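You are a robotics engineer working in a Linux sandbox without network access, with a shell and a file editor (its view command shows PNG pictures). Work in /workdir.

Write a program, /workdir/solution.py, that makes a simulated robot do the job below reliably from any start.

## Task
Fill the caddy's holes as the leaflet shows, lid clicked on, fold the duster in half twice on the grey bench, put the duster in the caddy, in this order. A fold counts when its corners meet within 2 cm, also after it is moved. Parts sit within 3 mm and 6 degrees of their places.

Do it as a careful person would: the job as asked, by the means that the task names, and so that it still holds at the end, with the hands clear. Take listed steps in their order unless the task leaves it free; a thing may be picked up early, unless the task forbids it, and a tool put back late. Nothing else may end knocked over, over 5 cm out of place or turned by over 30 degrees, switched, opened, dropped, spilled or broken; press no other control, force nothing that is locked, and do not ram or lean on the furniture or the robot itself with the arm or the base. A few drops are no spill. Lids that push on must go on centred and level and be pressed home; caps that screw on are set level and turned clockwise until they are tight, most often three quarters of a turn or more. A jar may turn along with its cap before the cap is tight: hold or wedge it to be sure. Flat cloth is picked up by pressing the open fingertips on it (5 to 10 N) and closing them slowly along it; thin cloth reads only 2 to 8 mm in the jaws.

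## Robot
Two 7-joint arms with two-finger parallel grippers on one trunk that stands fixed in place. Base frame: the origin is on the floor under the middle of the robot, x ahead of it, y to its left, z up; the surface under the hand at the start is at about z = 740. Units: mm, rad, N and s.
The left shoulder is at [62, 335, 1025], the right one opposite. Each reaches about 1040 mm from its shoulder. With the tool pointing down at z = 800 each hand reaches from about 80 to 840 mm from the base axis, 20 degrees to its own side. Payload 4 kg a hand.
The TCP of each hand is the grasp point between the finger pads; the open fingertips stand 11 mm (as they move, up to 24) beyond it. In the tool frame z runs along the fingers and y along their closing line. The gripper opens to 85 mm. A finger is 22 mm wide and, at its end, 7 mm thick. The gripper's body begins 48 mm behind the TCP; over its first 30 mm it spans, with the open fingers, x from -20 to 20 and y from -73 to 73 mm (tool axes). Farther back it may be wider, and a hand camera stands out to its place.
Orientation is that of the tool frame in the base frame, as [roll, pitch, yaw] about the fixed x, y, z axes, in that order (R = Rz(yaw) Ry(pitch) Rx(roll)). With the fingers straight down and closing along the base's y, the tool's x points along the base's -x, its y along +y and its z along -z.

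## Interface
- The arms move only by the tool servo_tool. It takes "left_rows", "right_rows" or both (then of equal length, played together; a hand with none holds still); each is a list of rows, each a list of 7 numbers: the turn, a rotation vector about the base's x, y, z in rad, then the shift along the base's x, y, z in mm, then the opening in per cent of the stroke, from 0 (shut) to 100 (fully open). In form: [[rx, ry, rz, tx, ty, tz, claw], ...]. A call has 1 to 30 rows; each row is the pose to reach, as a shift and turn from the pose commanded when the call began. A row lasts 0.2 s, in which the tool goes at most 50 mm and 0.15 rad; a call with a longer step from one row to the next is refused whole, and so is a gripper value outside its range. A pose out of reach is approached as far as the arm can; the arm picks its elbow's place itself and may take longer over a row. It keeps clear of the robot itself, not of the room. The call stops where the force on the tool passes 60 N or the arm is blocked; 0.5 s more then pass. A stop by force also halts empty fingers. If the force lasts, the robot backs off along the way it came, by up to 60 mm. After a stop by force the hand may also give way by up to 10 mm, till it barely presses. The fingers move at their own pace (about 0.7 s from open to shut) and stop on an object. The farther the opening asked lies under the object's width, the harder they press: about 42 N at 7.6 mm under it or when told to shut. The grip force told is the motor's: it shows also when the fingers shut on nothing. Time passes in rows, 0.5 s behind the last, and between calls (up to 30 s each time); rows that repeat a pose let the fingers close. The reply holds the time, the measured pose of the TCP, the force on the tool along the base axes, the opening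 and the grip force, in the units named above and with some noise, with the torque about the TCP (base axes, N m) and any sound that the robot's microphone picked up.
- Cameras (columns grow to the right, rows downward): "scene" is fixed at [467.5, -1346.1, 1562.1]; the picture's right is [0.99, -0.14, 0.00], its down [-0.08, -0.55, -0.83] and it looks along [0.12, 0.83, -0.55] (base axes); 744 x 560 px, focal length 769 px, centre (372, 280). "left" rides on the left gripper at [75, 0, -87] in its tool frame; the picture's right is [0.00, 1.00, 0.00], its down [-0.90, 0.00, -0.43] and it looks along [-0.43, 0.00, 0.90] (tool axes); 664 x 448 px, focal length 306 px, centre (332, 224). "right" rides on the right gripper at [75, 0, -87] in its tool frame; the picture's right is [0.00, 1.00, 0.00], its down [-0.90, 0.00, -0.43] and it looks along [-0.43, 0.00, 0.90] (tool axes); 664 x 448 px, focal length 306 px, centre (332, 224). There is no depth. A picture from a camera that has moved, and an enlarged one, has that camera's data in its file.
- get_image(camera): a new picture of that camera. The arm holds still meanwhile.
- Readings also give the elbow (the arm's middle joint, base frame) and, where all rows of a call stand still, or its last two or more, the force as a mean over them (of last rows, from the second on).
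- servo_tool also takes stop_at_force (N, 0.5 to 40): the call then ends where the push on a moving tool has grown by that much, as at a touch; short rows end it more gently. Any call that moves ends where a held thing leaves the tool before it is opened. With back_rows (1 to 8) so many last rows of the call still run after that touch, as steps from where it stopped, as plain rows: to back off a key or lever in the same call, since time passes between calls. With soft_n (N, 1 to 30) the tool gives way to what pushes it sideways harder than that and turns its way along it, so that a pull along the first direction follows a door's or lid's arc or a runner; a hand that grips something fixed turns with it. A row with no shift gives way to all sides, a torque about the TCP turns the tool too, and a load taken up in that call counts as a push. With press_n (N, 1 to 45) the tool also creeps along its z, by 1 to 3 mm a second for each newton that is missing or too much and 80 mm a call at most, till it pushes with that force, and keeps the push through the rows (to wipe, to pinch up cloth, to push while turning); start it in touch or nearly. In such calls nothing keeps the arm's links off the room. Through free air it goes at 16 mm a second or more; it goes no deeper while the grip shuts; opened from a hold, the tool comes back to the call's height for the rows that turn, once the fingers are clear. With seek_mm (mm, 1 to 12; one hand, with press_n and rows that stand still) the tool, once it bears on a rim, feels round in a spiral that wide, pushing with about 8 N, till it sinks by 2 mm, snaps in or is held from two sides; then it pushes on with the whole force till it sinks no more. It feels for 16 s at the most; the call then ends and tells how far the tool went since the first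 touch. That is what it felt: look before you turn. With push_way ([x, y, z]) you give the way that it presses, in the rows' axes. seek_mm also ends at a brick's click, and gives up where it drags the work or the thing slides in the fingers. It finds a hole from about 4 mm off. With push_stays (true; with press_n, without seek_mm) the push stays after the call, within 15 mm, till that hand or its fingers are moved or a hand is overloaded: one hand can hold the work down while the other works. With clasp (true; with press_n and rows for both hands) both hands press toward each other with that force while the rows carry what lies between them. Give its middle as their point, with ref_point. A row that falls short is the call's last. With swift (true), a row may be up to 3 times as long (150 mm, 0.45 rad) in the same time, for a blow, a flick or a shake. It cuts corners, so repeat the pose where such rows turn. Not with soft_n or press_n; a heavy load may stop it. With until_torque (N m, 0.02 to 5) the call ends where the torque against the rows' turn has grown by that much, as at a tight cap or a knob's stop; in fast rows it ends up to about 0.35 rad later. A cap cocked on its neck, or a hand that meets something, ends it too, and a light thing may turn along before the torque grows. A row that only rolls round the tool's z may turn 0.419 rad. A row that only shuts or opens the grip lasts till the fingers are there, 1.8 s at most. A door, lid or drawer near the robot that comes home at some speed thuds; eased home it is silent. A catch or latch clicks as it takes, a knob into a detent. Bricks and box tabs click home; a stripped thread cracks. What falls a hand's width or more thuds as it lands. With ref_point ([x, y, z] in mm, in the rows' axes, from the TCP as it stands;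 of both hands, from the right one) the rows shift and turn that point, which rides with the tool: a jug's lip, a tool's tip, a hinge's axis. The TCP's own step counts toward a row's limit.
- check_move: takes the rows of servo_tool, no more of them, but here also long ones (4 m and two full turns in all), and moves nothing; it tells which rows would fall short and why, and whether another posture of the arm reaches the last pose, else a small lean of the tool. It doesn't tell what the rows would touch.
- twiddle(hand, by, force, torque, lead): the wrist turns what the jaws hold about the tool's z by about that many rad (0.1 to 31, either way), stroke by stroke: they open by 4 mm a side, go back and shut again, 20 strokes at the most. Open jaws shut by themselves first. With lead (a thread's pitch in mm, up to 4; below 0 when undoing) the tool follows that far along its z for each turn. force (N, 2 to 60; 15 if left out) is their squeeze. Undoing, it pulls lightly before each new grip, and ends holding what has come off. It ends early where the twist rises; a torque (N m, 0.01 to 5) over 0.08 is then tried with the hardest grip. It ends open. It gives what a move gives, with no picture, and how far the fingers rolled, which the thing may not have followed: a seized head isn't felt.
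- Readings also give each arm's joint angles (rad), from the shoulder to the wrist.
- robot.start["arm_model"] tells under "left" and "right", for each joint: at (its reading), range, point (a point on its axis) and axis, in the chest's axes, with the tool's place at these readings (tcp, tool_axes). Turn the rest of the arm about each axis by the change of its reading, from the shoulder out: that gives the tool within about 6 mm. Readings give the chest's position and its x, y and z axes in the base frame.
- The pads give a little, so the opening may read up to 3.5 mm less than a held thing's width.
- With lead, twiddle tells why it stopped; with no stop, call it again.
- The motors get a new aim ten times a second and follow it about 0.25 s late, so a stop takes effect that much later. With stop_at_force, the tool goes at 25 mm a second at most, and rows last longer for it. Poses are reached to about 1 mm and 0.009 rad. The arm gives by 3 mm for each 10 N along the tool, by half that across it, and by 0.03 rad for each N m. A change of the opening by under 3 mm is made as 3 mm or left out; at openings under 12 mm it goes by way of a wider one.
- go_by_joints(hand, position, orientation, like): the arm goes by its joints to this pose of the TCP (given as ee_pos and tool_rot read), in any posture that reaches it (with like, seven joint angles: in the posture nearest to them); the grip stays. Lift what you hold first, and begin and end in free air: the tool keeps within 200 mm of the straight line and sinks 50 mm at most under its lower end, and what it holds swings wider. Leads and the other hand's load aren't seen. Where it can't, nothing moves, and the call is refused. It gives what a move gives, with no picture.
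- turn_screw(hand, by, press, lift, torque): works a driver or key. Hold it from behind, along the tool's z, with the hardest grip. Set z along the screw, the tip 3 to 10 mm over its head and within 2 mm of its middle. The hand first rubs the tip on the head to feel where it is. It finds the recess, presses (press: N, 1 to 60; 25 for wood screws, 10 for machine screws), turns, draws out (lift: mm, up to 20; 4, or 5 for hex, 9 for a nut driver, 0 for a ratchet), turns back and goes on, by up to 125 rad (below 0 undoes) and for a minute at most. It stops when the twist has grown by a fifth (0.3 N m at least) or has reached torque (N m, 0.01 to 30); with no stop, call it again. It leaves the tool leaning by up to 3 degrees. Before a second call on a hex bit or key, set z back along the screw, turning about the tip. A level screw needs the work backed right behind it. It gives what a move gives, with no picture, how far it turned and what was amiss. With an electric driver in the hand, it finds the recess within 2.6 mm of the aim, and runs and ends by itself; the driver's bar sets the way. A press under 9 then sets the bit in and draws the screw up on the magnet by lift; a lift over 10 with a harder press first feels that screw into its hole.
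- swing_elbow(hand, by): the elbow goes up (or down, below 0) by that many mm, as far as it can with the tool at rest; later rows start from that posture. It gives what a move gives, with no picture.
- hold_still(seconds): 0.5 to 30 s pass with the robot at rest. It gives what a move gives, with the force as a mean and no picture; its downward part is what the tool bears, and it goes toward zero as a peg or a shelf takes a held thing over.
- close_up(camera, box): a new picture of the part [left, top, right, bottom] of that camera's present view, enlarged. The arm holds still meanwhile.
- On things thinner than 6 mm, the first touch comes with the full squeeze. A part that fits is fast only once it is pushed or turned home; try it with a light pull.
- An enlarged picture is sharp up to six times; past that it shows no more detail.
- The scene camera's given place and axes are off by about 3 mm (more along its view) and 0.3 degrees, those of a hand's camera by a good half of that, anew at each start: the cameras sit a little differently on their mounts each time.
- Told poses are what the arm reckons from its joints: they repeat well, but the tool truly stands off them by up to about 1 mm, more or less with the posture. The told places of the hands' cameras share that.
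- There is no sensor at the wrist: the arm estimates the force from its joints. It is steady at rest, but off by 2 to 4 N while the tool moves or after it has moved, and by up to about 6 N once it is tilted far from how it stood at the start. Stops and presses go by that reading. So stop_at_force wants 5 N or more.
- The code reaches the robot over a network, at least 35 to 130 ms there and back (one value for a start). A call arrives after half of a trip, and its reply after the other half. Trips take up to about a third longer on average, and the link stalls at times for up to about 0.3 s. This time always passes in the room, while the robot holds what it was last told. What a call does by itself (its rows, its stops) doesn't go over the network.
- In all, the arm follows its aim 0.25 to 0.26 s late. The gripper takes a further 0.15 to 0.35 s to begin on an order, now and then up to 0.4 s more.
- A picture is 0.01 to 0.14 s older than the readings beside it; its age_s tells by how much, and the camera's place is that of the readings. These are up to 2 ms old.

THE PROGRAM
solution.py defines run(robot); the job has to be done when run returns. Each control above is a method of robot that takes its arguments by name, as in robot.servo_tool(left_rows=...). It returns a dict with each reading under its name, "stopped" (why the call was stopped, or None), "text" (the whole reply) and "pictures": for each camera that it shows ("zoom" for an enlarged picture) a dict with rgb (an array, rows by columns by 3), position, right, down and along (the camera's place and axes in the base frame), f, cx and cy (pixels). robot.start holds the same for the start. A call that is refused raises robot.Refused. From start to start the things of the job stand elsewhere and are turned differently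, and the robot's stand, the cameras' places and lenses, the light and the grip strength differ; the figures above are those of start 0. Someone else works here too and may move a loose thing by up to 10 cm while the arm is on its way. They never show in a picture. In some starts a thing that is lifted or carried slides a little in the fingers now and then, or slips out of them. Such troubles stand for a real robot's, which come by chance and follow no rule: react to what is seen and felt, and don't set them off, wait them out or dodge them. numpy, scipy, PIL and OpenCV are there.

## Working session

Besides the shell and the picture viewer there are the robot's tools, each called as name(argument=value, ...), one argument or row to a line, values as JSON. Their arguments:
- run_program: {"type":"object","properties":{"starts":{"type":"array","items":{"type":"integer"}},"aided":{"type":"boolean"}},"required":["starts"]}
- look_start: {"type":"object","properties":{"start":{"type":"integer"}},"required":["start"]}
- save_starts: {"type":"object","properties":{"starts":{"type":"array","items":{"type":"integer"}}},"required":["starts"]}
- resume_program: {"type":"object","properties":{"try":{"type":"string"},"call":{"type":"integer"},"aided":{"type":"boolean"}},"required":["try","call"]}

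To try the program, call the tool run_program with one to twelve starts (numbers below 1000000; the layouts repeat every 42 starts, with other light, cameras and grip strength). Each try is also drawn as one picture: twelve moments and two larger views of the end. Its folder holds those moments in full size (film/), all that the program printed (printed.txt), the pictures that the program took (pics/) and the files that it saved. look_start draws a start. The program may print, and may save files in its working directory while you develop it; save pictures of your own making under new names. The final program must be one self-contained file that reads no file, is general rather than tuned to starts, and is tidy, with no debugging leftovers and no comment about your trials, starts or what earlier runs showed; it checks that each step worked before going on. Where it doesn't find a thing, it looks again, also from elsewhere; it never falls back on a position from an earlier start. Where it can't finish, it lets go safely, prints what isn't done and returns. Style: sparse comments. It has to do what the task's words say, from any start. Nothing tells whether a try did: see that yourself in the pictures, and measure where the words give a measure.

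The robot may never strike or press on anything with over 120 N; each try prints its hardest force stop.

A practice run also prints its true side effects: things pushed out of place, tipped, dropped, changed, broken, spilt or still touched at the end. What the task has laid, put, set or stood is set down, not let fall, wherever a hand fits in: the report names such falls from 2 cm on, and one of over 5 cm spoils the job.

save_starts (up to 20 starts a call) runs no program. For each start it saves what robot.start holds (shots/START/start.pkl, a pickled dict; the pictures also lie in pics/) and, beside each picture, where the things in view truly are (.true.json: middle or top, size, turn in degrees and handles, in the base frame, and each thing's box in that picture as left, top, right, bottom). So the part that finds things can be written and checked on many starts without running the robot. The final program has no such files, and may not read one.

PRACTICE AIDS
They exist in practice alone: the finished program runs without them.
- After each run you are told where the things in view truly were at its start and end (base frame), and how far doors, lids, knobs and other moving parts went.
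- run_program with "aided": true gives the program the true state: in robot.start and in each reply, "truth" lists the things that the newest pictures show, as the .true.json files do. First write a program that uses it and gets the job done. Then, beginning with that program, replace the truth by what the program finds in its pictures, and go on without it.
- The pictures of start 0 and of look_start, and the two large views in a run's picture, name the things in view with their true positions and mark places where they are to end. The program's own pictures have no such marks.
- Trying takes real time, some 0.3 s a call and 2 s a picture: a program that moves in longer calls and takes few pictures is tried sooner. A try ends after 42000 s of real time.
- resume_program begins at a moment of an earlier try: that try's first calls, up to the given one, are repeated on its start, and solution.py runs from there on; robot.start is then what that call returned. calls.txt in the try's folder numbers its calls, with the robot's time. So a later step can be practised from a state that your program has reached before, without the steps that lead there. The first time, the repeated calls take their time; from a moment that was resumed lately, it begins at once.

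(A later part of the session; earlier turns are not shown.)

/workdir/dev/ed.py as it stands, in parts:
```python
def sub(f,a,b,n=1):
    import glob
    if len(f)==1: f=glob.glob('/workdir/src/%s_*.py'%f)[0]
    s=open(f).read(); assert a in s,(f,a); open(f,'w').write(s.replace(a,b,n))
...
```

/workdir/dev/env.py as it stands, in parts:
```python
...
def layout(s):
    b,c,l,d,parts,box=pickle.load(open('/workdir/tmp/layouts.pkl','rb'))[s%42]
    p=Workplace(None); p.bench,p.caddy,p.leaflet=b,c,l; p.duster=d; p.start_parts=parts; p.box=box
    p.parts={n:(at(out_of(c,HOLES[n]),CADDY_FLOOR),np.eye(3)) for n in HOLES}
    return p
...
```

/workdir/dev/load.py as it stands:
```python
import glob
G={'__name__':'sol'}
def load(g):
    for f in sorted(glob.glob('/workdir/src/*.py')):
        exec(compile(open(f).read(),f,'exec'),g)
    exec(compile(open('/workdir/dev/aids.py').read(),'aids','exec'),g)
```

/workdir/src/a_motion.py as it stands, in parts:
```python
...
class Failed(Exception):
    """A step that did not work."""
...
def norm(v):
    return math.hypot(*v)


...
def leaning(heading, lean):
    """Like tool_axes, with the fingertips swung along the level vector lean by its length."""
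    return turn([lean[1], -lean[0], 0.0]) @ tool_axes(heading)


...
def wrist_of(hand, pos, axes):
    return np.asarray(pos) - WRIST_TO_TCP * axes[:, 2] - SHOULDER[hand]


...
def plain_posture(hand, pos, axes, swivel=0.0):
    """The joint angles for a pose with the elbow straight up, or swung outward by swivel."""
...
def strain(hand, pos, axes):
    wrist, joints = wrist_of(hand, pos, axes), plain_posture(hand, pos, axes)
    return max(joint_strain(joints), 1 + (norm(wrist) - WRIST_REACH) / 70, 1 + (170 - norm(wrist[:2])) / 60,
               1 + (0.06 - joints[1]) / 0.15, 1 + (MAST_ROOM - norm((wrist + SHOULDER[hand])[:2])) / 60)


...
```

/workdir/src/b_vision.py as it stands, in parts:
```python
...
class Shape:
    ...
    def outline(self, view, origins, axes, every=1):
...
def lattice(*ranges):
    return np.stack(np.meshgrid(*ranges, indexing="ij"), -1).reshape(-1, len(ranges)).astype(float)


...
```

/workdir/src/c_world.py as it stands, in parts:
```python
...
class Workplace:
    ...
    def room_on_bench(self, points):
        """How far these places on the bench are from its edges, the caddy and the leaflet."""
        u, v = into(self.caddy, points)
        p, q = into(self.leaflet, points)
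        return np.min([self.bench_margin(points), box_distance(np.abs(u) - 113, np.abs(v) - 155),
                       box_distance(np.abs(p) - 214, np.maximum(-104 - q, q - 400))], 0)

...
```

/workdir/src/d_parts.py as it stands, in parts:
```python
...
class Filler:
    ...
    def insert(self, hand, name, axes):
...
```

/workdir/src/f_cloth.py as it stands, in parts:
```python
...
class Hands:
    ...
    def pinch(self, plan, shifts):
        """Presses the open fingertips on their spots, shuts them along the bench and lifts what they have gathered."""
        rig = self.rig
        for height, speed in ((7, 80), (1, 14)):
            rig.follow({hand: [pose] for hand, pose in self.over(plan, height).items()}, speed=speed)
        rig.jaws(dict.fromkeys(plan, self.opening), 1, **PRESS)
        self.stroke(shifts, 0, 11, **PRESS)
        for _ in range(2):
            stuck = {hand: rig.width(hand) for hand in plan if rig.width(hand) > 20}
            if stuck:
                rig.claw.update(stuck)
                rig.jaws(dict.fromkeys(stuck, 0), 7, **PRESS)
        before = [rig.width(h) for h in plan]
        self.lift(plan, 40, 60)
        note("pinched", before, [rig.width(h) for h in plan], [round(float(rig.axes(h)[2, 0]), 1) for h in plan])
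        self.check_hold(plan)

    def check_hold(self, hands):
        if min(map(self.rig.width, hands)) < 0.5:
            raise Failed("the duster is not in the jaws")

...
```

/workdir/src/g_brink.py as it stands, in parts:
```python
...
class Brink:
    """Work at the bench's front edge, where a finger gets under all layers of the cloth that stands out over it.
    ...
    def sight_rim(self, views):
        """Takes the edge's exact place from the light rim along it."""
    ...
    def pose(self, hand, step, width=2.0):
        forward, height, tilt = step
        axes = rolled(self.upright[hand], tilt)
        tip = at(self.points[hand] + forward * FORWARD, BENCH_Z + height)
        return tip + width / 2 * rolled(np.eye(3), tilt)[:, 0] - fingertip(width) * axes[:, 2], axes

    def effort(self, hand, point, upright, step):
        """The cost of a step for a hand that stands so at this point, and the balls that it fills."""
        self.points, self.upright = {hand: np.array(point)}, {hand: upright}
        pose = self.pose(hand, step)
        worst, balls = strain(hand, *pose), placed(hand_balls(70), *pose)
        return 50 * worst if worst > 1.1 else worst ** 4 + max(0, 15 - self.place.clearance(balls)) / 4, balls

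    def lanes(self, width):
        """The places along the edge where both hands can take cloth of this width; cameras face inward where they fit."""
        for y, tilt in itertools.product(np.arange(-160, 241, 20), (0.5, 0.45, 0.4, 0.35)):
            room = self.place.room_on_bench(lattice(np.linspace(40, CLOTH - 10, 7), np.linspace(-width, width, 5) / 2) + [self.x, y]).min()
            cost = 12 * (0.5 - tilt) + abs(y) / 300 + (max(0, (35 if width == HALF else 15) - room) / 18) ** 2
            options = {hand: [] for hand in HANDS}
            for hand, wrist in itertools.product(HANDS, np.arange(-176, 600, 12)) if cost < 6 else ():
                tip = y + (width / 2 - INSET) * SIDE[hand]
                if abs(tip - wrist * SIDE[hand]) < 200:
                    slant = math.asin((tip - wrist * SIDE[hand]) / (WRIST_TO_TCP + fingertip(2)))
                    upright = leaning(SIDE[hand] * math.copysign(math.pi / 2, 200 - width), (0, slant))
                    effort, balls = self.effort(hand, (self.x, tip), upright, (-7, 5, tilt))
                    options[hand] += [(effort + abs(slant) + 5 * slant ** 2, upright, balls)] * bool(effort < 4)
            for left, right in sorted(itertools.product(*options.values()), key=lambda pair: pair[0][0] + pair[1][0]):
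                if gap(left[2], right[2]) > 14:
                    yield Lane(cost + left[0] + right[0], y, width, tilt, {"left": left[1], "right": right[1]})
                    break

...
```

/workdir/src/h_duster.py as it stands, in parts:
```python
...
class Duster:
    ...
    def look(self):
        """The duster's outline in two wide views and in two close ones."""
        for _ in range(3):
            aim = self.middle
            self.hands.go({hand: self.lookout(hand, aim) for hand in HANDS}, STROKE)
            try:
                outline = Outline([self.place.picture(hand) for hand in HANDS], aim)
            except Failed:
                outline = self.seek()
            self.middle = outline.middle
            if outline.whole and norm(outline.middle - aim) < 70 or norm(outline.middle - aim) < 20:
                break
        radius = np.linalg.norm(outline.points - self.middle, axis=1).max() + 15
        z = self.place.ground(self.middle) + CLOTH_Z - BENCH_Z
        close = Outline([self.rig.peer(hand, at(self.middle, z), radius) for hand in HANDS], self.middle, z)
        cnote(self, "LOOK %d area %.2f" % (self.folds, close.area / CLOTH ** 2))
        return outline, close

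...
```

```bash
cd /workdir && cat > tmp/m4.py <<'E'
import sys; sys.path.insert(0,'/workdir/dev')
from mock import *
np.set_printoptions(precision=2)
p=layout(1); b=Brink.__new__(Brink); b.place=p; b.x=215
for W in (CLOTH,HALF):
    L=sorted(b.lanes(W),key=lambda l:l.cost); print(W,[(round(l.cost,1),l.y,l.tilt) for l in L[:5]])
for t in (.35,.4):
 for y in (0,40):
  for w in (52,58,64):
    R=[];S=[]
    for h in HANDS:
        tip=y+64*SIDE[h]; sl=math.asin((tip-w*SIDE[h])/334)
        R.append(b.effort(h,(215,tip),leaning(SIDE[h]*math.pi/2,(0,sl)),(-7,5,t))); q=b.pose(h,(-7,5,t)); S.append('%.2f %.1f %s %s'%(strain(h,*q),R[-1][0],(wrist_of(h,*q)+SHOULDER[h]).astype(int),plain_posture(h,*q)[3:]))
    print(t,y,w,*S,int(gap(R[0][1],R[1][1])))
for y in range(-160,241,40): print(y,int(p.room_on_bench(lattice(np.linspace(40, CLOTH - 10, 7), np.linspace(-CLOTH, CLOTH, 5) / 2) + [215, y]).min()),end='; ')
print(p.caddy,p.bench,p.leaflet)
E
python3 tmp/m4.py
```

```text
312.0 [(np.float64(4.4), np.int64(60), 0.4), (np.float64(4.5), np.int64(60), 0.45), (np.float64(4.7), np.int64(40), 0.4), (np.float64(4.7), np.int64(40), 0.45), (np.float64(4.7), np.int64(60), 0.35)]
156.0 []
0.35 0 52 0.79 0.4 [  94   51 1059] [2.41 1.25 0.37 2.03] 0.79 0.4 [  94  -51 1059] [2.41 1.25 0.37 2.03] -12
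0.35 0 58 0.76 0.3 [  94   57 1059] [2.43 1.34 0.36 1.94] 0.76 0.3 [  94  -57 1059] [2.43 1.34 0.36 1.94] -8
0.35 0 64 0.89 0.6 [  94   64 1059] [2.44 1.44 0.35 1.85] 0.89 0.6 [  94  -64 1059] [2.44 1.44 0.35 1.85] -3
0.35 40 52 0.77 0.3 [  95   51 1055] [2.41 1.02 0.43 2.24] 0.78 0.4 [  94  -52 1058] [2.41 1.6  0.33 1.71] -10
0.35 40 58 0.76 0.3 [  95   57 1056] [2.43 1.09 0.41 2.18] 0.76 0.3 [  94  -58 1057] [2.43 1.71 0.33 1.6 ] -6
0.35 40 64 0.89 0.6 [  95   63 1056] [2.45 1.16 0.4  2.11] 0.89 0.6 [  95  -64 1056] [2.45 1.82 0.34 1.49] -2
0.4 0 52 1.01 1.0 [  78   51 1052] [2.41 1.32 0.42 1.91] 1.01 1.0 [  78  -51 1052] [2.41 1.32 0.42 1.91] -12
0.4 0 58 0.95 0.8 [  78   57 1053] [2.43 1.4  0.41 1.83] 0.95 0.8 [  78  -57 1053] [2.43 1.4  0.41 1.83] -8
0.4 0 64 0.94 0.8 [  78   64 1053] [2.45 1.48 0.4  1.74] 0.94 0.8 [  78  -64 1053] [2.45 1.48 0.4  1.74] -4
0.4 40 52 0.99 1.0 [  80   51 1049] [2.41 1.09 0.46 2.11] 1.00 1.0 [  79  -52 1052] [2.41 1.63 0.39 1.62] -10
0.4 40 58 0.94 0.8 [  80   57 1050] [2.43 1.15 0.45 2.05] 0.94 0.8 [  79  -58 1051] [2.43 1.72 0.39 1.53] -6
0.4 40 64 0.94 0.8 [  79   63 1050] [2.45 1.22 0.43 1.98] 0.94 0.8 [  79  -64 1050] [2.45 1.82 0.4  1.43] -2
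-160 -95; -120 -112; -80 -93; -40 -67; 0 -32; 40 1; 80 29; 120 40; 160 40; 200 40; 240 40; [ 483.   -292.     -2.61] [ 575. -130.    0.] [ 785.78 -210.     -1.56]
```

```bash
cd /workdir && python3 - <<'E'
import sys; sys.path.insert(0,'dev')
from ed import *
sub('src/g_brink.py',"if gap(left[2], right[2]) > 14:","if gap(left[2], right[2]) > (14 if width == CLOTH else -5):")
E
cat dev/ed.py; time python3 tmp/m1.py
```

```text
def sub(f,a,b,n=1):
    import glob
    if len(f)==1: f=glob.glob('/workdir/src/%s_*.py'%f)[0]
    s=open(f).read(); assert a in s,(f,a); open(f,'w').write(s.replace(a,b,n))
def between(f,a,b,new):
    import glob
    if len(f)==1: f=glob.glob('/workdir/src/%s_*.py'%f)[0]
    s=open(f).read(); i=s.index(a); j=s.index(b,i) if b else len(s); open(f,'w').write(s[:i]+new+s[j:])
0 E415 W 0.4 y0 t0.50 s0.09,-0.09 N 0.0 y0 t0.50 s0.00,0.00 ['2.71 [625.4 157. 1.3] 1'] ok w[1. 0.9 1.2 1. ] 2s
1 E215 W 4.4 y60 t0.40 s0.41,-0.05 N 2.9 y0 t0.40 s0.00,0.00 ['1.75 [425.4 97. 1.3] 1'] ok w[0. 1. 1.2 1.4] 1s
2 E465 W 0.2 y0 t0.50 s0.05,-0.05 N 0.0 y0 t0.50 s0.00,0.00 ['3.04 [675.4 157. 1.3] 1'] ok w[0.7 1. 1.2 1. ] 1s
3 E215 W 4.0 y20 t0.40 s0.29,-0.17 N 2.8 y0 t0.40 s0.00,0.00 ['1.75 [425.4 -97. -1.3] 1'] ok w[0. 1. 1.2 1. ] 1s
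4 E365 W 0.9 y0 t0.50 s0.20,-0.20 N 0.0 y0 t0.50 s0.00,0.00 ['2.40 [575.4 157. 1.3] 1'] ok w[0.8 0.7 1.2 1.1] 2s
5 E315 W 1.3 y0 t0.50 s0.23,-0.23 N 0.4 y0 t0.50 s0.00,0.00 ['2.10 [525.4 -97. -1.3] 1'] ok w[0. 1.1 1.2 1. ] 2s
6 E315 W 1.3 y0 t0.50 s0.23,-0.23 N 0.4 y0 t0.50 s0.00,0.00 ['2.10 [525.4 -97. -1.3] 1'] ok w[0. 1.1 1.2 1. ] 2s
7 E265 W 2.4 y0 t0.50 s0.23,-0.23 N 1.4 y0 t0.50 s0.00,0.00 ['1.87 [475.4 -97. -1.3] 1'] ok w[0. 1. 1.1 1.3] 2s
8 E415 W 0.4 y0 t0.50 s0.09,-0.09 N 0.0 y0 t0.50 s0.00,0.00 ['2.71 [625.4 157. 1.3] 1'] ok w[1. 0.9 1.2 1. ] 1s
9 E215 W 4.2 y40 t0.40 s0.35,-0.11 N 2.8 y0 t0.40 s0.00,0.00 ['1.75 [425.4 97. 1.3] 1'] ok w[0. 1. 1.2 1. ] 1s
10 E315 W 1.3 y0 t0.50 s0.23,-0.23 N 0.4 y0 t0.50 s0.00,0.00 ['2.10 [525.4 -97. -1.3] 1'] ok w[0. 1.1 1.2 1. ] 2s
11 E415 W 0.5 y20 t0.50 s0.15,-0.07 N 0.0 y0 t0.50 s0.00,0.00 ['2.71 [625.4 157. 1.3] 1'] ok w[1.1 1. 1.2 1. ] 1s
12 E265 W 2.4 y0 t0.50 s0.23,-0.23 N 1.4 y0 t0.50 s0.00,0.00 ['1.87 [475.4 -97. -1.3] 1'] ok w[0. 1. 1.1 0.9] 2s
13 E365 W 0.9 y0 t0.50 s0.20,-0.20 N 0.0 y0 t0.50 s0.00,0.00 ['2.40 [575.4 157. 1.3] 1'] ok w[0.8 0.7 1.2 1.1] 1s
14 E415 W 0.9 y60 t0.50 s0.23,-0.02 N 0.0 y0 t0.50 s0.00,0.00 ['2.71 [625.4 157. 1.3] 1'] ok w[0.8 0.8 1.2 1. ] 1s
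15 E465 W 0.3 y20 t0.50 s0.08,-0.03 N 0.0 y0 t0.50 s0.00,0.00 ['3.04 [675.4 157. 1.3] 1'] ok w[1.2 1.1 1.2 1. ] 1s
16 E315 W 1.3 y0 t0.50 s0.23,-0.23 N 0.4 y0 t0.50 s0.00,0.00 ['2.10 [525.4 -97. -1.3] 1'] ok w[0. 1.1 1.2 1. ] 2s
17 E315 W 1.7 y40 t0.50 s0.35,-0.11 N 0.4 y0 t0.50 s0.00,0.00 ['2.10 [525.4 97. 1.3] 1'] ok w[0. 1.1 1.2 1. ] 1s
18 E215 W 3.9 y0 t0.40 s0.23,-0.23 N 2.8 y0 t0.40 s0.00,0.00 ['1.75 [425.4 -97. -1.3] 1'] ok w[0. 1. 1.2 1. ] 1s
19 E265 W 2.4 y0 t0.50 s0.23,-0.23 N 1.4 y0 t0.50 s0.00,0.00 ['1.87 [475.4 -97. -1.3] 1'] ok w[0. 1. 1.1 0.9] 2s
20 E365 W 2.0 y100 t0.50 s0.46,-0.01 N 0.4 y40 t0.50 s0.08,0.08 ['2.12 [575.4 137. 1.3] 1'] ok w[0.8 1.1 1.2 1.1] 1s
21 E315 W 1.3 y0 t0.50 s0.23,-0.23 N 0.4 y0 t0.50 s0.00,0.00 ['2.10 [525.4 -97. -1.3] 1'] ok w[0. 1.1 1.2 1. ] 1s
22 E365 W 2.0 y100 t0.50 s0.46,-0.01 N 0.4 y40 t0.50 s0.08,0.08 ['2.12 [575.4 137. 1.3] 1'] ok w[0.8 1.1 1.2 1.1] 1s
23 E315 W 1.3 y0 t0.50 s0.23,-0.23 N 0.4 y0 t0.50 s0.00,0.00 ['2.10 [525.4 -97. -1.3] 1'] ok w[0. 1.1 1.2 1. ] 1s
24 E365 W 3.1 y240 t0.50 s-0.52,0.02 N 1.9 y100 t0.50 s0.23,0.19 ['2.32 [575.4 197. 1.3] 1'] ok w[0.8 1.3 1.3 1.1] 1s
25 E415 W 0.4 y0 t0.50 s0.09,-0.09 N 0.0 y0 t0.50 s0.00,0.00 ['2.71 [625.4 157. 1.3] 1'] ok w[1. 0.9 1.2 1. ] 2s
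26 E365 W 0.9 y0 t0.50 s0.20,-0.20 N 0.0 y0 t0.50 s0.00,0.00 ['2.46 [575.4 -97. -1.3] 1'] ok w[0.8 1.2 1.2 1.1] 2s
27 E315 W 1.3 y0 t0.50 s0.23,-0.23 N 0.4 y0 t0.50 s0.00,0.00 ['2.10 [525.4 -97. -1.3] 1'] ok w[0. 1.1 1.2 1. ] 1s
28 E365 W 0.9 y0 t0.50 s0.20,-0.20 N 0.0 y0 t0.50 s0.00,0.00 ['2.40 [575.4 157. 1.3] 1'] ok w[0.8 0.7 1.2 1.1] 2s
29 E265 W 2.4 y0 t0.50 s0.23,-0.23 N 1.4 y0 t0.50 s0.00,0.00 ['1.87 [475.4 -97. -1.3] 1'] ok w[0. 1. 1.1 1. ] 2s
30 E365 W 0.9 y0 t0.50 s0.20,-0.20 N 0.0 y0 t0.50 s0.00,0.00 ['2.40 [575.4 157. 1.3] 1'] ok w[0.8 0.7 1.2 1.1] 1s
31 E265 W 3.4 y100 t0.50 s0.53,0.03 N 1.7 y60 t0.50 s0.18,0.14 ['1.75 [475.4 157. 1.3] 1'] ok w[0. 1.3 1.2 1. ] 1s
32 E265 W 2.4 y0 t0.50 s0.23,-0.23 N 1.4 y0 t0.50 s0.00,0.00 ['1.87 [475.4 -97. -1.3] 1'] ok w[0. 1. 1.1 1.4] 1s
33 E465 W 0.2 y0 t0.50 s0.05,-0.05 N 0.0 y0 t0.50 s0.00,0.00 ['3.04 [675.4 157. 1.3] 1'] ok w[0.7 1. 1.2 1. ] 1s
34 E315 W 1.3 y0 t0.50 s0.23,-0.23 N 0.4 y0 t0.50 s0.00,0.00 ['2.11 [525.4 -97. -1.3] 1'] ok w[0.1 1.1 1.2 1. ] 2s
35 E415 W 0.4 y0 t0.50 s0.09,-0.09 N 0.0 y0 t0.50 s0.00,0.00 ['2.79 [625.4 157. 1.3] 1'] ok w[1. 0.9 1.2 1. ] 2s
36 E315 W 3.1 y-120 t0.50 s-0.09,-0.56 N 1.0 y-60 t0.50 s-0.14,-0.18 ['1.88 [ 525.4 -157. -1.3] 1'] ok w[0.1 1.3 1.3 1. ] 0s
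37 E315 W 1.3 y0 t0.50 s0.23,-0.23 N 0.4 y0 t0.50 s0.00,0.00 ['2.10 [525.4 -97. -1.3] 1'] ok w[0. 1.1 1.2 1. ] 1s
38 E315 W 1.4 y20 t0.50 s0.29,-0.17 N 0.4 y0 t0.50 s0.00,0.00 ['2.10 [525.4 97. 1.3] 1'] ok w[0. 1.1 1.2 1. ] 1s
39 E215 W 3.9 y0 t0.40 s0.23,-0.23 N 2.8 y0 t0.40 s0.00,0.00 ['1.75 [425.4 -97. -1.3] 1'] ok w[0. 1. 1.2 1. ] 1s
40 E365 W 1.3 y40 t0.50 s0.28,-0.08 N 0.0 y0 t0.50 s0.00,0.00 ['2.40 [575.4 157. 1.3] 1'] ok w[1. 0.8 1.2 1.1] 1s
41 E365 W 0.9 y0 t0.50 s0.20,-0.20 N 0.0 y0 t0.50 s0.00,0.00 ['2.40 [575.4 157. 1.3] 1'] ok w[0.8 0.7 1.2 1.1] 1s
real	1m5.309s
user	2m6.042s
sys	0m0.095s
```

```bash
cd /workdir && python3 - <<'E'
import sys; sys.path.insert(0,'dev')
from ed import *
sub('h',"        radius = np.linalg.norm(outline.points - self.middle","        self.brink.sight_rim(outline.views)\n        radius = np.linalg.norm(outline.points - self.middle")
sub('f',"        self.check_hold(plan)\n","        self.check_hold(plan)\n        if max(map(rig.width, plan)) > 12:\n            raise Failed(\"the jaws jammed on the duster\")\n")
E
cp tmp/stub_full.py solution.py; sed -i 's/^DEV_LIMIT=.*/DEV_LIMIT=2100/' dev/aids.py; cat tmp/head.py
```

```text
import os; os.environ['OPENBLAS_NUM_THREADS']='1'
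import sys; sys.path.insert(0,'/workdir/dev')
import load; load.load(globals())
def run(robot):
    place=restore(robot); d=Duster(place); d.middle,line=place.extra; h,rig=d.hands,d.rig
    rig._sv=View(__import__('pickle').load(open('/workdir/shots/%d/start.pkl'%(startno()%42),'rb'))['pictures']['scene'])
    def P(tag): print(tag,rig.width('left'),rig.width('right'),str(corners(rig).astype(int).tolist()).replace(' ',''))
    def Z(p,r=110): zoom_scene(rig,p,r); P('z')
    def pose(xy,z,head,pitch,w=3): return tip_pose(at(xy,740+z),tool_axes(head,pitch),w)
    e=expno(); away=(np.array([170.,-760,950]),tool_axes(-0.8))
```

run_program(
  starts=[21,3,0,4,7,15],
  aided=true,
)

```text
start 21: the program ran to its end; ended at 807 s after 371 calls; force stops 0; side effects: none; picture: runs/071_start21/film.png
truly, at the start (base frame, mm): wooden caddy middle [560.0, -427.0, 757.0], turned -147.0 degrees; blue polish can middle [440.0, 119.0, 761.0], turned -165.0 degrees; white lime stick middle [455.0, -145.0, 768.0], turned 70.0 degrees; red rouge bar middle [416.0, -15.0, 771.0], turned 55.0 degrees; dabbing brush middle [384.0, -122.0, 781.0], turned -94.0 degrees; can lid middle [436.0, 245.0, 745.0], turned -158.0 degrees; duster middle [651.0, 141.0, 760.0], its own corners [[682.0, 242.0, 741.0], [663.0, 145.0, 741.0], [612.0, 3.0, 741.0], [648.0, 116.0, 756.0]], 19% lying open; grey bench top [675.0, -180.0, 740.0], turned -90.0 degrees; caddy top [583.0, -462.0, 746.0], turned -147.0 degrees
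truly, at the end (base frame, mm): wooden caddy middle [560.0, -427.0, 757.0], turned -147.0 degrees; blue polish can middle [561.0, -292.0, 767.0], turned 139.0 degrees; white lime stick middle [505.0, -329.0, 774.0], turned 72.0 degrees; red rouge bar middle [462.0, -356.0, 777.0], turned 33.0 degrees; dabbing brush middle [423.0, -381.0, 788.0], turned -91.0 degrees; can lid middle [561.0, -292.0, 786.0], turned -165.0 degrees; duster middle [628.0, 12.0, 758.0], its own corners [[613.0, 124.0, 741.0], [622.0, -20.0, 765.0], [637.0, -83.0, 783.0], [637.0, -43.0, 753.0]], 21% lying open; grey bench top [675.0, -180.0, 740.0], turned -90.0 degrees; caddy top [583.0, -462.0, 746.0], turned -147.0 degrees; leaflet middle [883.0, -241.0, 873.0], turned -98.0 degrees
the load left the fingers; trying again
0:0.17 0:0.36 0:0.57 0:0.42 0:0.52 0:0.80 1:46 0:0.36 0:0.52 0:0.56 the jaws jammed on the duster; trying again
0:0.54 0:0.43 0:0.39 0:0.26 0:0.18

start 3: the program crashed; ended at 672 s after 464 calls; force stops 0; side effects: none; picture: runs/071_start3/film.png
truly, at the start (base frame, mm): wooden caddy middle [450.0, -322.0, 757.0], turned -63.0 degrees; blue polish can middle [492.0, 36.0, 761.0], turned -165.0 degrees; white lime stick middle [416.0, 9.0, 768.0], turned -13.0 degrees; red rouge bar middle [379.0, 295.0, 771.0], turned -24.0 degrees; dabbing brush middle [316.0, 66.0, 781.0], turned -57.0 degrees; can lid middle [271.0, 341.0, 745.0], turned -16.0 degrees; duster middle [559.0, 255.0, 759.0], its own corners [[562.0, 352.0, 741.0], [559.0, 275.0, 740.0], [546.0, 114.0, 741.0], [571.0, 152.0, 770.0]], 18% lying open; grey bench top [575.0, -80.0, 740.0], turned -90.0 degrees; caddy top [488.0, -303.0, 746.0], turned -63.0 degrees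; leaflet middle [801.0, 1.0, 873.0], turned -90.0 degrees
truly, at the end (base frame, mm): wooden caddy middle [451.0, -322.0, 757.0], turned -63.0 degrees; blue polish can middle [317.0, -307.0, 767.0], turned 132.0 degrees; white lime stick middle [346.0, -366.0, 774.0], turned -122.0 degrees; red rouge bar middle [369.0, -411.0, 777.0], turned -153.0 degrees; dabbing brush middle [390.0, -453.0, 788.0], turned -171.0 degrees; can lid middle [317.0, -307.0, 786.0], turned 86.0 degrees; duster middle [244.0, 23.0, 710.0], its own corners [[207.0, 158.0, 585.0], [258.0, 177.0, 754.0], [278.0, -115.0, 742.0], [208.0, -143.0, 623.0]], 37% lying open; caddy top [488.0, -303.0, 746.0], turned -63.0 degrees
0:0.17 0:0.29 0:0.33 0:0.46 0:0.76 the duster does not stand out over the edge; trying again
0:0.66 the duster does not stand out over the edge; trying again
0:0.50 the duster does not stand out over the edge; trying again
the hands did not reach their places; trying again
the hands did not reach their places; trying again
the hands did not reach their places; trying again
the hands did not reach their places; trying again
the hands did not reach their places; trying again
the hands did not reach their places; trying again
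the hands did not reach their places; trying again
the hands did not reach their places; trying again
the hands did not reach their places; trying again
the hands did not reach their places; trying again
the hands did not reach their places; trying again
the hands did not reach their places; trying again
the hands did not reach their places; trying again
the hands did not reach their places; trying again
the hands did not reach their places; trying again
the hands did not reach their places; trying again
the hands did not reach their places; trying again
the hands did not reach their places; trying again
the hands did not reach their places; trying again
the hands did not reach their places; trying again
the hands did not reach their places; trying again
the hands did not reach their places; trying again
the hands did not reach their places; trying again
the hands did not reach their places; trying again
the hands did not reach their places; trying again
the hands did not reach their places; trying again
the hands did not reach their places; trying again
the hands did not reach their places; trying again
the hands did not reach their places; trying again
the hands did not reach their places; trying again
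the hands did not reach their places; trying again
the hands did not reach their places; trying again
the hands did not reach their places; trying again
Traceback (most recent call last):
  File "solution.py", line 16, in run
    try: d.put_away()
         ~~~~~~~~~~^^
  File "/workdir/src/h_duster.py", line 298, in put_away
    raise Failed("the duster could not be folded and put away")
<run_path>.Failed: the duster could not be folded and put away

start 0: the program crashed; ended at 1381 s after 851 calls; force stops 0; side effects: pk cloth on the floor; picture: runs/071_start0/film.png
truly, at the start (base frame, mm): wooden caddy middle [636.0, -508.0, 757.0], turned 107.0 degrees; blue polish can middle [537.0, 139.0, 761.0], turned -89.0 degrees; white lime stick middle [609.0, 179.0, 768.0], turned -94.0 degrees; red rouge bar middle [495.0, 212.0, 771.0], turned 20.0 degrees; dabbing brush middle [505.0, -45.0, 781.0], turned -101.0 degrees; can lid middle [566.0, -152.0, 745.0], turned 11.0 degrees; duster middle [702.0, 186.0, 761.0], its own corners [[737.0, 286.0, 741.0], [699.0, 215.0, 740.0], [616.0, 69.0, 741.0], [686.0, 90.0, 760.0]], 21% lying open; grey bench top [775.0, -130.0, 740.0], turned -90.0 degrees; caddy top [596.0, -520.0, 746.0], turned 107.0 degrees
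truly, at the end (base frame, mm): wooden caddy middle [636.0, -507.0, 757.0], turned 107.0 degrees; blue polish can middle [766.0, -543.0, 767.0], turned 177.0 degrees; white lime stick middle [746.0, -480.0, 774.0], turned 179.0 degrees; red rouge bar middle [732.0, -432.0, 777.0], turned -163.0 degrees; dabbing brush middle [718.0, -387.0, 787.0], turned 156.0 degrees; can lid middle [766.0, -543.0, 786.0], turned 1.0 degrees; grey bench top [775.0, -130.0, 740.0], turned -90.0 degrees; caddy top [596.0, -519.0, 746.0], turned 107.0 degrees
the load left the fingers; trying again
the load left the fingers; trying again
0:0.17 0:0.36 0:0.71 0:0.60 0:0.58 0:0.61 0:0.73 0:0.58 0:0.76 0:0.82 the duster does not stand out over the edge; trying again
0:0.67 the duster does not stand out over the edge; trying again
0:0.51 the duster is not in sight; trying again
the duster was not found; trying again
the duster was not found; trying again
the duster was not found; trying again
the duster was not found; trying again
the duster was not found; trying again
the duster was not found; trying again
the duster was not found; trying again
the duster was not found; trying again
the duster was not found; trying again
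the duster was not found; trying again
the duster was not found; trying again
the duster was not found; trying again
the duster was not found; trying again
the duster was not found; trying again
the duster was not found; trying again
the duster was not found; trying again
the duster was not found; trying again
the duster was not found; trying again
the duster was not found; trying again
the duster was not found; trying again
the duster was not found; trying again
the duster was not found; trying again
the duster was not found; trying again
the duster was not found; trying again
the duster was not found; trying again
the duster was not found; trying again
the duster was not found; trying again
the duster was not found; trying again
Traceback (most recent call last):
  File "solution.py", line 16, in run
    try: d.put_away()
         ~~~~~~~~~~^^
  File "/workdir/src/h_duster.py", line 298, in put_away
    raise Failed("the duster could not be folded and put away")
<run_path>.Failed: the duster could not be folded and put away

start 4: the program crashed; ended at 1616 s after 1009 calls; force stops 0; side effects: pk cloth on the floor; picture: runs/071_start4/film.png
truly, at the start (base frame, mm): wooden caddy middle [634.0, -503.0, 757.0], turned -108.0 degrees; blue polish can middle [481.0, -99.0, 761.0], turned 99.0 degrees; white lime stick middle [486.0, 37.0, 768.0], turned 179.0 degrees; red rouge bar middle [405.0, -40.0, 771.0], turned 70.0 degrees; dabbing brush middle [422.0, -107.0, 781.0], turned 86.0 degrees; can lid middle [472.0, 186.0, 745.0], turned -57.0 degrees; duster middle [658.0, 51.0, 763.0], its own corners [[698.0, 135.0, 741.0], [663.0, 59.0, 741.0], [596.0, -84.0, 741.0], [603.0, 71.0, 749.0]], 19% lying open; grey bench top [725.0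, -180.0, 740.0], turned -90.0 degrees; caddy top [674.0, -516.0, 746.0], turned -108.0 degrees; leaflet middle [853.0, -110.0, 873.0], turned -94.0 degrees
truly, at the end (base frame, mm): wooden caddy middle [634.0, -503.0, 757.0], turned -109.0 degrees; blue polish can middle [550.0, -397.0, 767.0], turned 66.0 degrees; white lime stick middle [530.0, -459.0, 774.0], turned -155.0 degrees; red rouge bar middle [513.0, -507.0, 777.0], turned -109.0 degrees; dabbing brush middle [498.0, -552.0, 788.0], turned 143.0 degrees; can lid middle [550.0, -397.0, 786.0], turned -46.0 degrees; duster middle [368.0, 1.0, 10.0], its own corners [[366.0, 188.0, 1.0], [342.0, 70.0, 1.0], [464.0, -169.0, 9.0], [423.0, -81.0, 5.0]], 30% lying open; grey bench top [725.0, -180.0, 740.0], turned -90.0 degrees; caddy top [674.0, -516.0, 746.0], turned -109.0 degrees; leaflet middle [853.0, -110.0, 873.0], turned -94.0 degrees
the lid is not in the jaws; trying again
the load left the fingers; trying again
the caddy is not where it was; trying again
0:0.17 0:0.35 0:0.55 0:0.86 the duster does not stand out over the edge; trying again
0:0.82 the duster does not stand out over the edge; trying again
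0:0.73 0:0.74 the duster does not stand out over the edge; trying again
0:0.80 the duster does not stand out over the edge; trying again
0:0.71 the duster does not stand out over the edge; trying again
0:0.56 the duster does not stand out over the edge; trying again
0:0.36 the duster is not in sight; trying again
the duster was not found; trying again
the duster was not found; trying again
the duster was not found; trying again
the duster was not found; trying again
the duster was not found; trying again
the duster was not found; trying again
the duster was not found; trying again
the duster was not found; trying again
the duster was not found; trying again
the duster was not found; trying again
the duster was not found; trying again
the duster was not found; trying again
the duster was not found; trying again
the duster was not found; trying again
the duster was not found; trying again
the duster was not found; trying again
the duster was not found; trying again
the duster was not found; trying again
the duster was not found; trying again
the duster was not found; trying again
the duster was not found; trying again
the duster was not found; trying again
the duster was not found; trying again
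the duster was not found; trying again
the duster was not found; trying again
the duster was not found; trying again
the duster was not found; trying again
the duster was not found; trying again
the duster was not found; trying again
Traceback (most recent call last):
  File "solution.py", line 16, in run
    try: d.put_away()
         ~~~~~~~~~~^^
  File "/workdir/src/h_duster.py", line 298, in put_away
    raise Failed("the duster could not be folded and put away")
<run_path>.Failed: the duster could not be folded and put away

start 7: the program crashed; ended at 1774 s after 1030 calls; force stops 0; side effects: pk cloth on the floor; picture: runs/071_start7/film.png
truly, at the start (base frame, mm): wooden caddy middle [493.0, -414.0, 757.0], turned -164.0 degrees; blue polish can middle [334.0, 116.0, 761.0], turned 107.0 degrees; white lime stick middle [461.0, -137.0, 768.0], turned -14.0 degrees; red rouge bar middle [380.0, 276.0, 771.0], turned -34.0 degrees; dabbing brush middle [376.0, -99.0, 781.0], turned -1.0 degrees; can lid middle [369.0, 415.0, 745.0], turned 121.0 degrees; duster middle [570.0, 264.0, 757.0], its own corners [[623.0, 346.0, 741.0], [584.0, 273.0, 741.0], [461.0, 146.0, 741.0], [591.0, 267.0, 779.0]], 21% lying open; grey bench top [625.0, -30.0, 740.0], turned -90.0 degrees; caddy top [505.0, -454.0, 746.0], turned -164.0 degrees; leaflet middle [838.0, -156.0, 873.0], turned -81.0 degrees
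truly, at the end (base frame, mm): wooden caddy middle [491.0, -413.0, 757.0], turned -163.0 degrees; blue polish can middle [528.0, -283.0, 767.0], turned 17.0 degrees; white lime stick middle [466.0, -303.0, 774.0], turned -28.0 degrees; red rouge bar middle [418.0, -318.0, 777.0], turned -73.0 degrees; dabbing brush middle [372.0, -331.0, 788.0], turned -14.0 degrees; can lid middle [528.0, -283.0, 786.0], turned -91.0 degrees; duster middle [292.0, -12.0, 20.0], its own corners [[255.0, -107.0, 1.0], [375.0, -37.0, 1.0], [236.0, -71.0, 1.0], [251.0, -24.0, 1.0]], 19% lying open; grey bench top [625.0, -30.0, 740.0], turned -90.0 degrees; caddy top [504.0, -453.0, 746.0], turned -163.0 degrees; leaflet middle [838.0, -156.0, 873.0], turned -81.0 degrees
the load left the fingers; trying again
0:0.18 the jaws jammed on the duster; trying again
0:0.17 0:0.37 0:0.76 1:3 the duster's edge did not come into the jaws; trying again
1:3 the duster's edge did not come into the jaws; trying again
1:9 the duster does not stand out over the edge; trying again
1:5 the duster's edge did not come into the jaws; trying again
1:2 the duster's edge did not come into the jaws; trying again
1:3 the duster does not stand out over the edge; trying again
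1:3 the duster does not stand out over the edge; trying again
1:3 the duster does not stand out over the edge; trying again
1:4 the duster does not stand out over the edge; trying again
1:13 the duster's corner is not where it should be; trying again
the duster was not found; trying again
the duster was not found; trying again
the duster was not found; trying again
the duster was not found; trying again
the duster was not found; trying again
the duster was not found; trying again
the duster was not found; trying again
the duster was not found; trying again
the duster was not found; trying again
the duster was not found; trying again
the duster was not found; trying again
the duster was not found; trying again
the duster was not found; trying again
the duster was not found; trying again
the duster was not found; trying again
the duster was not found; trying again
the duster was not found; trying again
the duster was not found; trying again
the duster was not found; trying again
the duster was not found; trying again
the duster was not found; trying again
the duster was not found; trying again
the duster was not found; trying again
the duster was not found; trying again
the duster was not found; trying again
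the duster was not found; trying again
Traceback (most recent call last):
  File "solution.py", line 16, in run
    try: d.put_away()
         ~~~~~~~~~~^^
  File "/workdir/src/h_duster.py", line 298, in put_away
    raise Failed("the duster could not be folded and put away")
<run_path>.Failed: the duster could not be folded and put away

start 15: the program ran to its end; ended at 900 s after 402 calls; force stops 0; side effects: none; picture: runs/071_start15/film.png
truly, at the start (base frame, mm): wooden caddy middle [711.0, -285.0, 757.0], turned 107.0 degrees; blue polish can middle [606.0, 177.0, 761.0], turned -13.0 degrees; white lime stick middle [623.0, 297.0, 768.0], turned 151.0 degrees; red rouge bar middle [525.0, 38.0, 771.0], turned 115.0 degrees; dabbing brush middle [618.0, 101.0, 781.0], turned -45.0 degrees; can lid middle [792.0, -13.0, 745.0], turned 76.0 degrees; duster middle [773.0, 145.0, 757.0], its own corners [[785.0, 247.0, 741.0], [784.0, 153.0, 741.0], [763.0, 9.0, 741.0], [742.0, 53.0, 749.0]], 20% lying open; grey bench top [825.0, -130.0, 740.0], turned -90.0 degrees; caddy top [671.0, -297.0, 746.0], turned 107.0 degrees
truly, at the end (base frame, mm): wooden caddy middle [720.0, -310.0, 757.0], turned 104.0 degrees; blue polish can middle [847.0, -354.0, 767.0], turned -72.0 degrees; white lime stick middle [832.0, -291.0, 774.0], turned 72.0 degrees; red rouge bar middle [820.0, -242.0, 777.0], turned -76.0 degrees; dabbing brush middle [808.0, -196.0, 787.0], turned -108.0 degrees; can lid middle [847.0, -354.0, 786.0], turned -32.0 degrees; duster middle [722.0, -21.0, 745.0], its own corners [[599.0, 83.0, 742.0], [775.0, 168.0, 745.0], [619.0, -91.0, 741.0], [645.0, -132.0, 756.0]], 49% lying open; grey bench top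 [825.0, -130.0, 740.0], turned -90.0 degrees; caddy top [679.0, -321.0, 746.0], turned 104.0 degrees
the bar did not go into its hole; trying again
the load left the fingers; trying again
the caddy is not where it was; trying again
0:0.17 the jaws jammed on the duster; trying again
0:0.15 0:0.14 0:0.33 the jaws jammed on the duster; trying again
0:0.34 0:0.44 0:0.48 0:0.47 0:0.58 0:0.44 0:0.70 1:51 0:0.49
```

```bash
cd /workdir && for s in 7 4; do echo == $s; grep -E "drawn|near|scooped|TROUBLE|far|NEAT 1" runs/071_start$s/notes.txt | grep -v "not found" | head -24 | sed 's/ sides.*//; s/, /,/g' | cut -c1-150; done
```

```text
== 7
[79 t137] TROUBLE the load left the fingers
[144 t243] TROUBLE the jaws jammed on the duster
[185 t333] near edge 304.18 0.77 1.03 0.21 (0,2) (3,2)
[195 t354] drawn [[243,148,734],[477,146,755],[485,-159,754],[244,-150,738]]
[198 t356] near 266.55 [244.4 147.7] [ 246.1 -151.8]
[201 t368] scooped [1.6,1.6]
[206 t384] far [ 321.9 -130.3] [618.6 -59. ] 305.18
[221 t404] NEAT 1 [313.9 158.7] 0.98 True gap 3.61
[231 t435] drawn [[558,-81,741],[556,-82,741],[248,-77,732],[249,-80,735]]
[234 t436] near 266.67 [247.8  76.7] [247.5 -78.9]
[238 t449] scooped [14.8,2.0]
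[243 t470] TROUBLE the duster's edge did not come into the jaws
[256 t474] NEAT 1 [305.4 160.4] 0.95 False gap 3.16
[266 t502] drawn [[544,-72,741],[543,-73,741],[243,-74,718],[243,-77,719]]
[269 t504] near 266.42 [240.7  84.9] [238.7 -81.1]
[272 t515] scooped [0.0,1.6]
[277 t536] TROUBLE the duster's edge did not come into the jaws
[290 t540] NEAT 1 [290.2 159.2] 0.95 False gap 9.00
[300 t568] drawn [[525,-69,741],[523,-70,741],[245,-74,693],[244,-78,698]]
[303 t570] near 266.55 [239.1  89.1] [236.6 -88.6]
[309 t577] drawn [[525,-69,741],[523,-70,741],[245,-75,695],[243,-78,698]]
[312 t579] near 266.55 [239.9  90. ] [236.  -89.3]
[318 t587] drawn [[525,-69,741],[523,-70,741],[245,-77,696],[244,-80,698]]
[321 t589] near 266.55 [241.6  88.8] [236.2 -89.5]
== 4
[32 t53] TROUBLE the lid is not in the jaws
[102 t176] TROUBLE the load left the fingers
[133 t238] TROUBLE the caddy is not where it was
[204 t388] near edge 303.38 1.89 0.79 0.31 (0,1) (3,1)
[219 t424] near edge 305.71 0.98 0.89 0.02 (1,1) (2,3)
[229 t444] drawn [[584,162,747],[347,154,741],[351,-155,727],[579,-148,746]]
[232 t445] near 364.70 [348.7 158.5] [ 350.3 -147. ]
[238 t453] drawn [[577,159,747],[342,149,732],[349,-161,725],[575,-151,746]]
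[241 t455] near 364.70 [342.7 146.8] [ 352.5 -155.8]
[247 t463] drawn [[576,157,747],[341,152,732],[347,-158,719],[569,-153,746]]
[250 t465] near 364.70 [341.9 149.8] [ 353.7 -156. ]
[250 t465] TROUBLE the duster does not stand out over the edge
[256 t471] near edge 309.29 0.88 0.74 0.02 (1,3) (2,13)
[266 t488] drawn [[574,153,747],[341,156,727],[357,-154,702],[555,-157,746]]
[269 t489] near 364.70 [339.7 148.5] [ 358.4 -156.3]
[275 t497] drawn [[572,149,747],[341,158,725],[352,-150,693],[544,-161,746]]
[278 t499] near 364.70 [341.  149.8] [ 353.  -149.7]
[284 t507] drawn [[569,143,746],[341,157,720],[363,-151,684],[536,-165,746]]
[287 t508] near 364.70 [341.7 146.9] [ 360.4 -157.5]
[287 t508] TROUBLE the duster does not stand out over the edge
[308 t554] near edge 307.94 0.69 0.64 0.03 (1,1) (2,2)
[318 t572] drawn [[582,161,743],[347,154,736],[352,-156,727],[579,-149,753]]
[321 t574] near 364.45 [346.6 153.5] [ 351.4 -149.8]
[327 t582] drawn [[578,158,743],[343,153,734],[351,-159,723],[575,-151,753]]
```

```bash
cd /workdir && for s in 21 15 7; do echo == $s; grep -E "drawn|near|scooped|high|hang|trailed|HELD|far|NEAT 1|LOOK 1" runs/071_start$s/notes.txt | head -12 | sed 's/ open.*//; s/, /,/g' | cut -c1-170; done
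```

```text
== 21
[135 t228] near edge 308.82 5.69 3.83 0.28 (0,35) (2,13)
[204 t399] near edge 297.38 0.99 1.28 0.12 (0,2) (3,2)
[214 t421] drawn [[298,154,739],[501,120,745],[492,-149,742],[298,-158,728]] sides [312,205,269,194]
[217 t423] near 315.25 [299.7 156.8] [ 298.5 -152.9]
[220 t439] scooped [1.6,2.1]
[221 t443] high [[346,150,912],[356,109,745],[327,-160,742],[346,-149,893]] sides [299,172,270,152]
[222 t450] hang [[679,-106,1095],[673,-108,789],[385,-192,798],[395,-186,1069]] sides [296,306,300,271]
[223 t455] trailed [[642,73,911],[662,-49,741],[366,-113,746],[349,-2,892]] sides [303,210,302,184]
[225 t455] far [ 367.6 -114.4] [662.9 -47.6] 302.73
[228 t459] HELD [646.7 -22.5 764.8] [370.7 -84.  763.3] [[654,-24,785],[663,-51,741],[365,-112,745],[364,-84,762]] sides [297,52,304,32]
[237 t477] LOOK 1 area 0.44 [[633,-87,741],[663,-51,741],[365,-112,746],[365,-78,745]] sides [268,46,304,34]
[241 t477] NEAT 1 [317.4 159.9] 0.85 False gap 46.86
== 15
[336 t744] near edge 321.57 6.83 4.64 0.57 (2,39) (0,28)
[351 t785] near edge 308.13 1.43 0.76 0.05 (2,7) (1,4)
[361 t806] drawn [[648,-128,742],[451,-151,725],[442,151,738],[620,148,742]] sides [277,199,302,178]
[364 t808] near 467.02 [442.8 151.6] [ 451.2 -147.9]
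[367 t820] scooped [1.6,1.6]
[368 t825] high [[494,-151,742],[497,-152,917],[499,145,915],[484,147,742]] sides [298,175,297,173]
[369 t832] hang [[865,203,808],[820,161,1100],[549,246,1090],[569,255,778]] sides [302,298,284,312]
[370 t838] trailed [[836,111,747],[783,-16,922],[503,62,914],[539,197,741]] sides [309,222,290,222]
[372 t838] far [843.5 113.7] [542.3 194.8] 311.98
[375 t842] HELD [554.1 161.3 763.4] [816.6  90.9 766.1] [[839,115,747],[812,87,791],[547,174,780],[540,195,741]] sides [309,58,279,44]
[383 t857] LOOK 1 area 0.44 [[839,115,747],[832,65,744],[573,189,780],[540,195,741]] sides [309,50,289,51]
[387 t857] NEAT 1 [326.4 136.9] 0.95 False gap 51.44
== 7
[185 t333] near edge 304.18 0.77 1.03 0.21 (0,2) (3,2)
[195 t354] drawn [[243,148,734],[477,146,755],[485,-159,754],[244,-150,738]] sides [298,234,305,241]
[198 t356] near 266.55 [244.4 147.7] [ 246.1 -151.8]
[201 t368] scooped [1.6,1.6]
[202 t372] high [[298,151,910],[357,144,754],[365,-159,755],[298,-142,917]] sides [293,166,303,176]
[203 t378] hang [[632,-109,1092],[631,-101,778],[339,-202,784],[349,-186,1094]] sides [293,314,309,310]
[204 t384] trailed [[592,72,907],[620,-60,741],[321,-131,741],[301,-3,915]] sides [300,213,307,216]
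[206 t384] far [ 321.9 -130.3] [618.6 -59. ] 305.18
[209 t387] HELD [594.6 -35.3 763.5] [331.6 -98.3 763.2] [[609,-36,780],[620,-60,741],[321,-132,741],[323,-112,781]] sides [295,47,307,44]
[217 t404] LOOK 1 area 0.50 [[621,-59,741],[620,-60,741],[321,-132,741],[324,-134,741]] sides [306,1,307,3]
[221 t404] NEAT 1 [313.9 158.7] 0.98 True gap 3.61
[231 t435] drawn [[558,-81,741],[556,-82,741],[248,-77,732],[249,-80,735]] sides [309,2,308,4]
```

```bash
cd /workdir && cat tmp/p.py tmp/lk.py tmp/cz.py
```

```text
import sys; sys.path.insert(0,'/workdir/dev')
from env import *
ims=[]
for a in sys.argv[3:]:
    if 'start' in a: r=a; V=runviews(r); continue
    lo,_,hi=a.partition('-')
    for n in range(int(lo),int(hi or lo)+1):
        if n in V:
            im=runview(r,n).rgb.copy(); cv2.putText(im,'%s %d'%(r[:3]+r[9:].rjust(3),n),(4,32),0,1.1,(255,0,255),2); ims.append(im)
sheet(ims,int(sys.argv[1]),int(sys.argv[2]))
import sys; sys.path.insert(0,'/workdir/dev')
from env import *
cols,w=int(sys.argv[1]),int(sys.argv[2]); ims=[]
for a in sys.argv[3:]:
    run,*sl=a.split(':'); L=looks(run,r=230); ims+=L[int(sl[0]):int(sl[1])] if sl else L
sheet(ims,cols,w)
# corner zooms: cols w run:call:corner ...
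import sys; sys.path.insert(0,'/workdir/dev')
from env import *
ims=[]
for a in sys.argv[3:]:
    run,n,c=a.split(':'); V=runviews(run); n=int(n)
    for m in [k for k in sorted(V) if k>=n]:
        v=runview(run,m)
        if v.f>345: break
    k=np.array([t for t in v.state['truth'] if t['name']=='duster'][0]['own_corners'])[int(c)]
    s=np.linspace(50,-50,400); P=k+np.dstack([*np.meshgrid(s,s,indexing='ij'),np.zeros((400,400))])
    im=cv2.remap(v.rgb,v.project(P).astype(np.float32),None,cv2.INTER_CUBIC); cv2.circle(im,(200,200),3,(255,0,0),-1); cv2.putText(im,'%s z%d'%(a[4:],k[2]),(4,22),0,0.7,(255,0,255),2); ims.append(im)
sheet(ims,int(sys.argv[1]),int(sys.argv[2]))
```

```bash
cd /workdir && python3 tmp/p.py 4 400 071_start21 227-228 236 238 071_start15 374-375 382 384 071_start7 208-209 216 218
```

```text
(no output)
```

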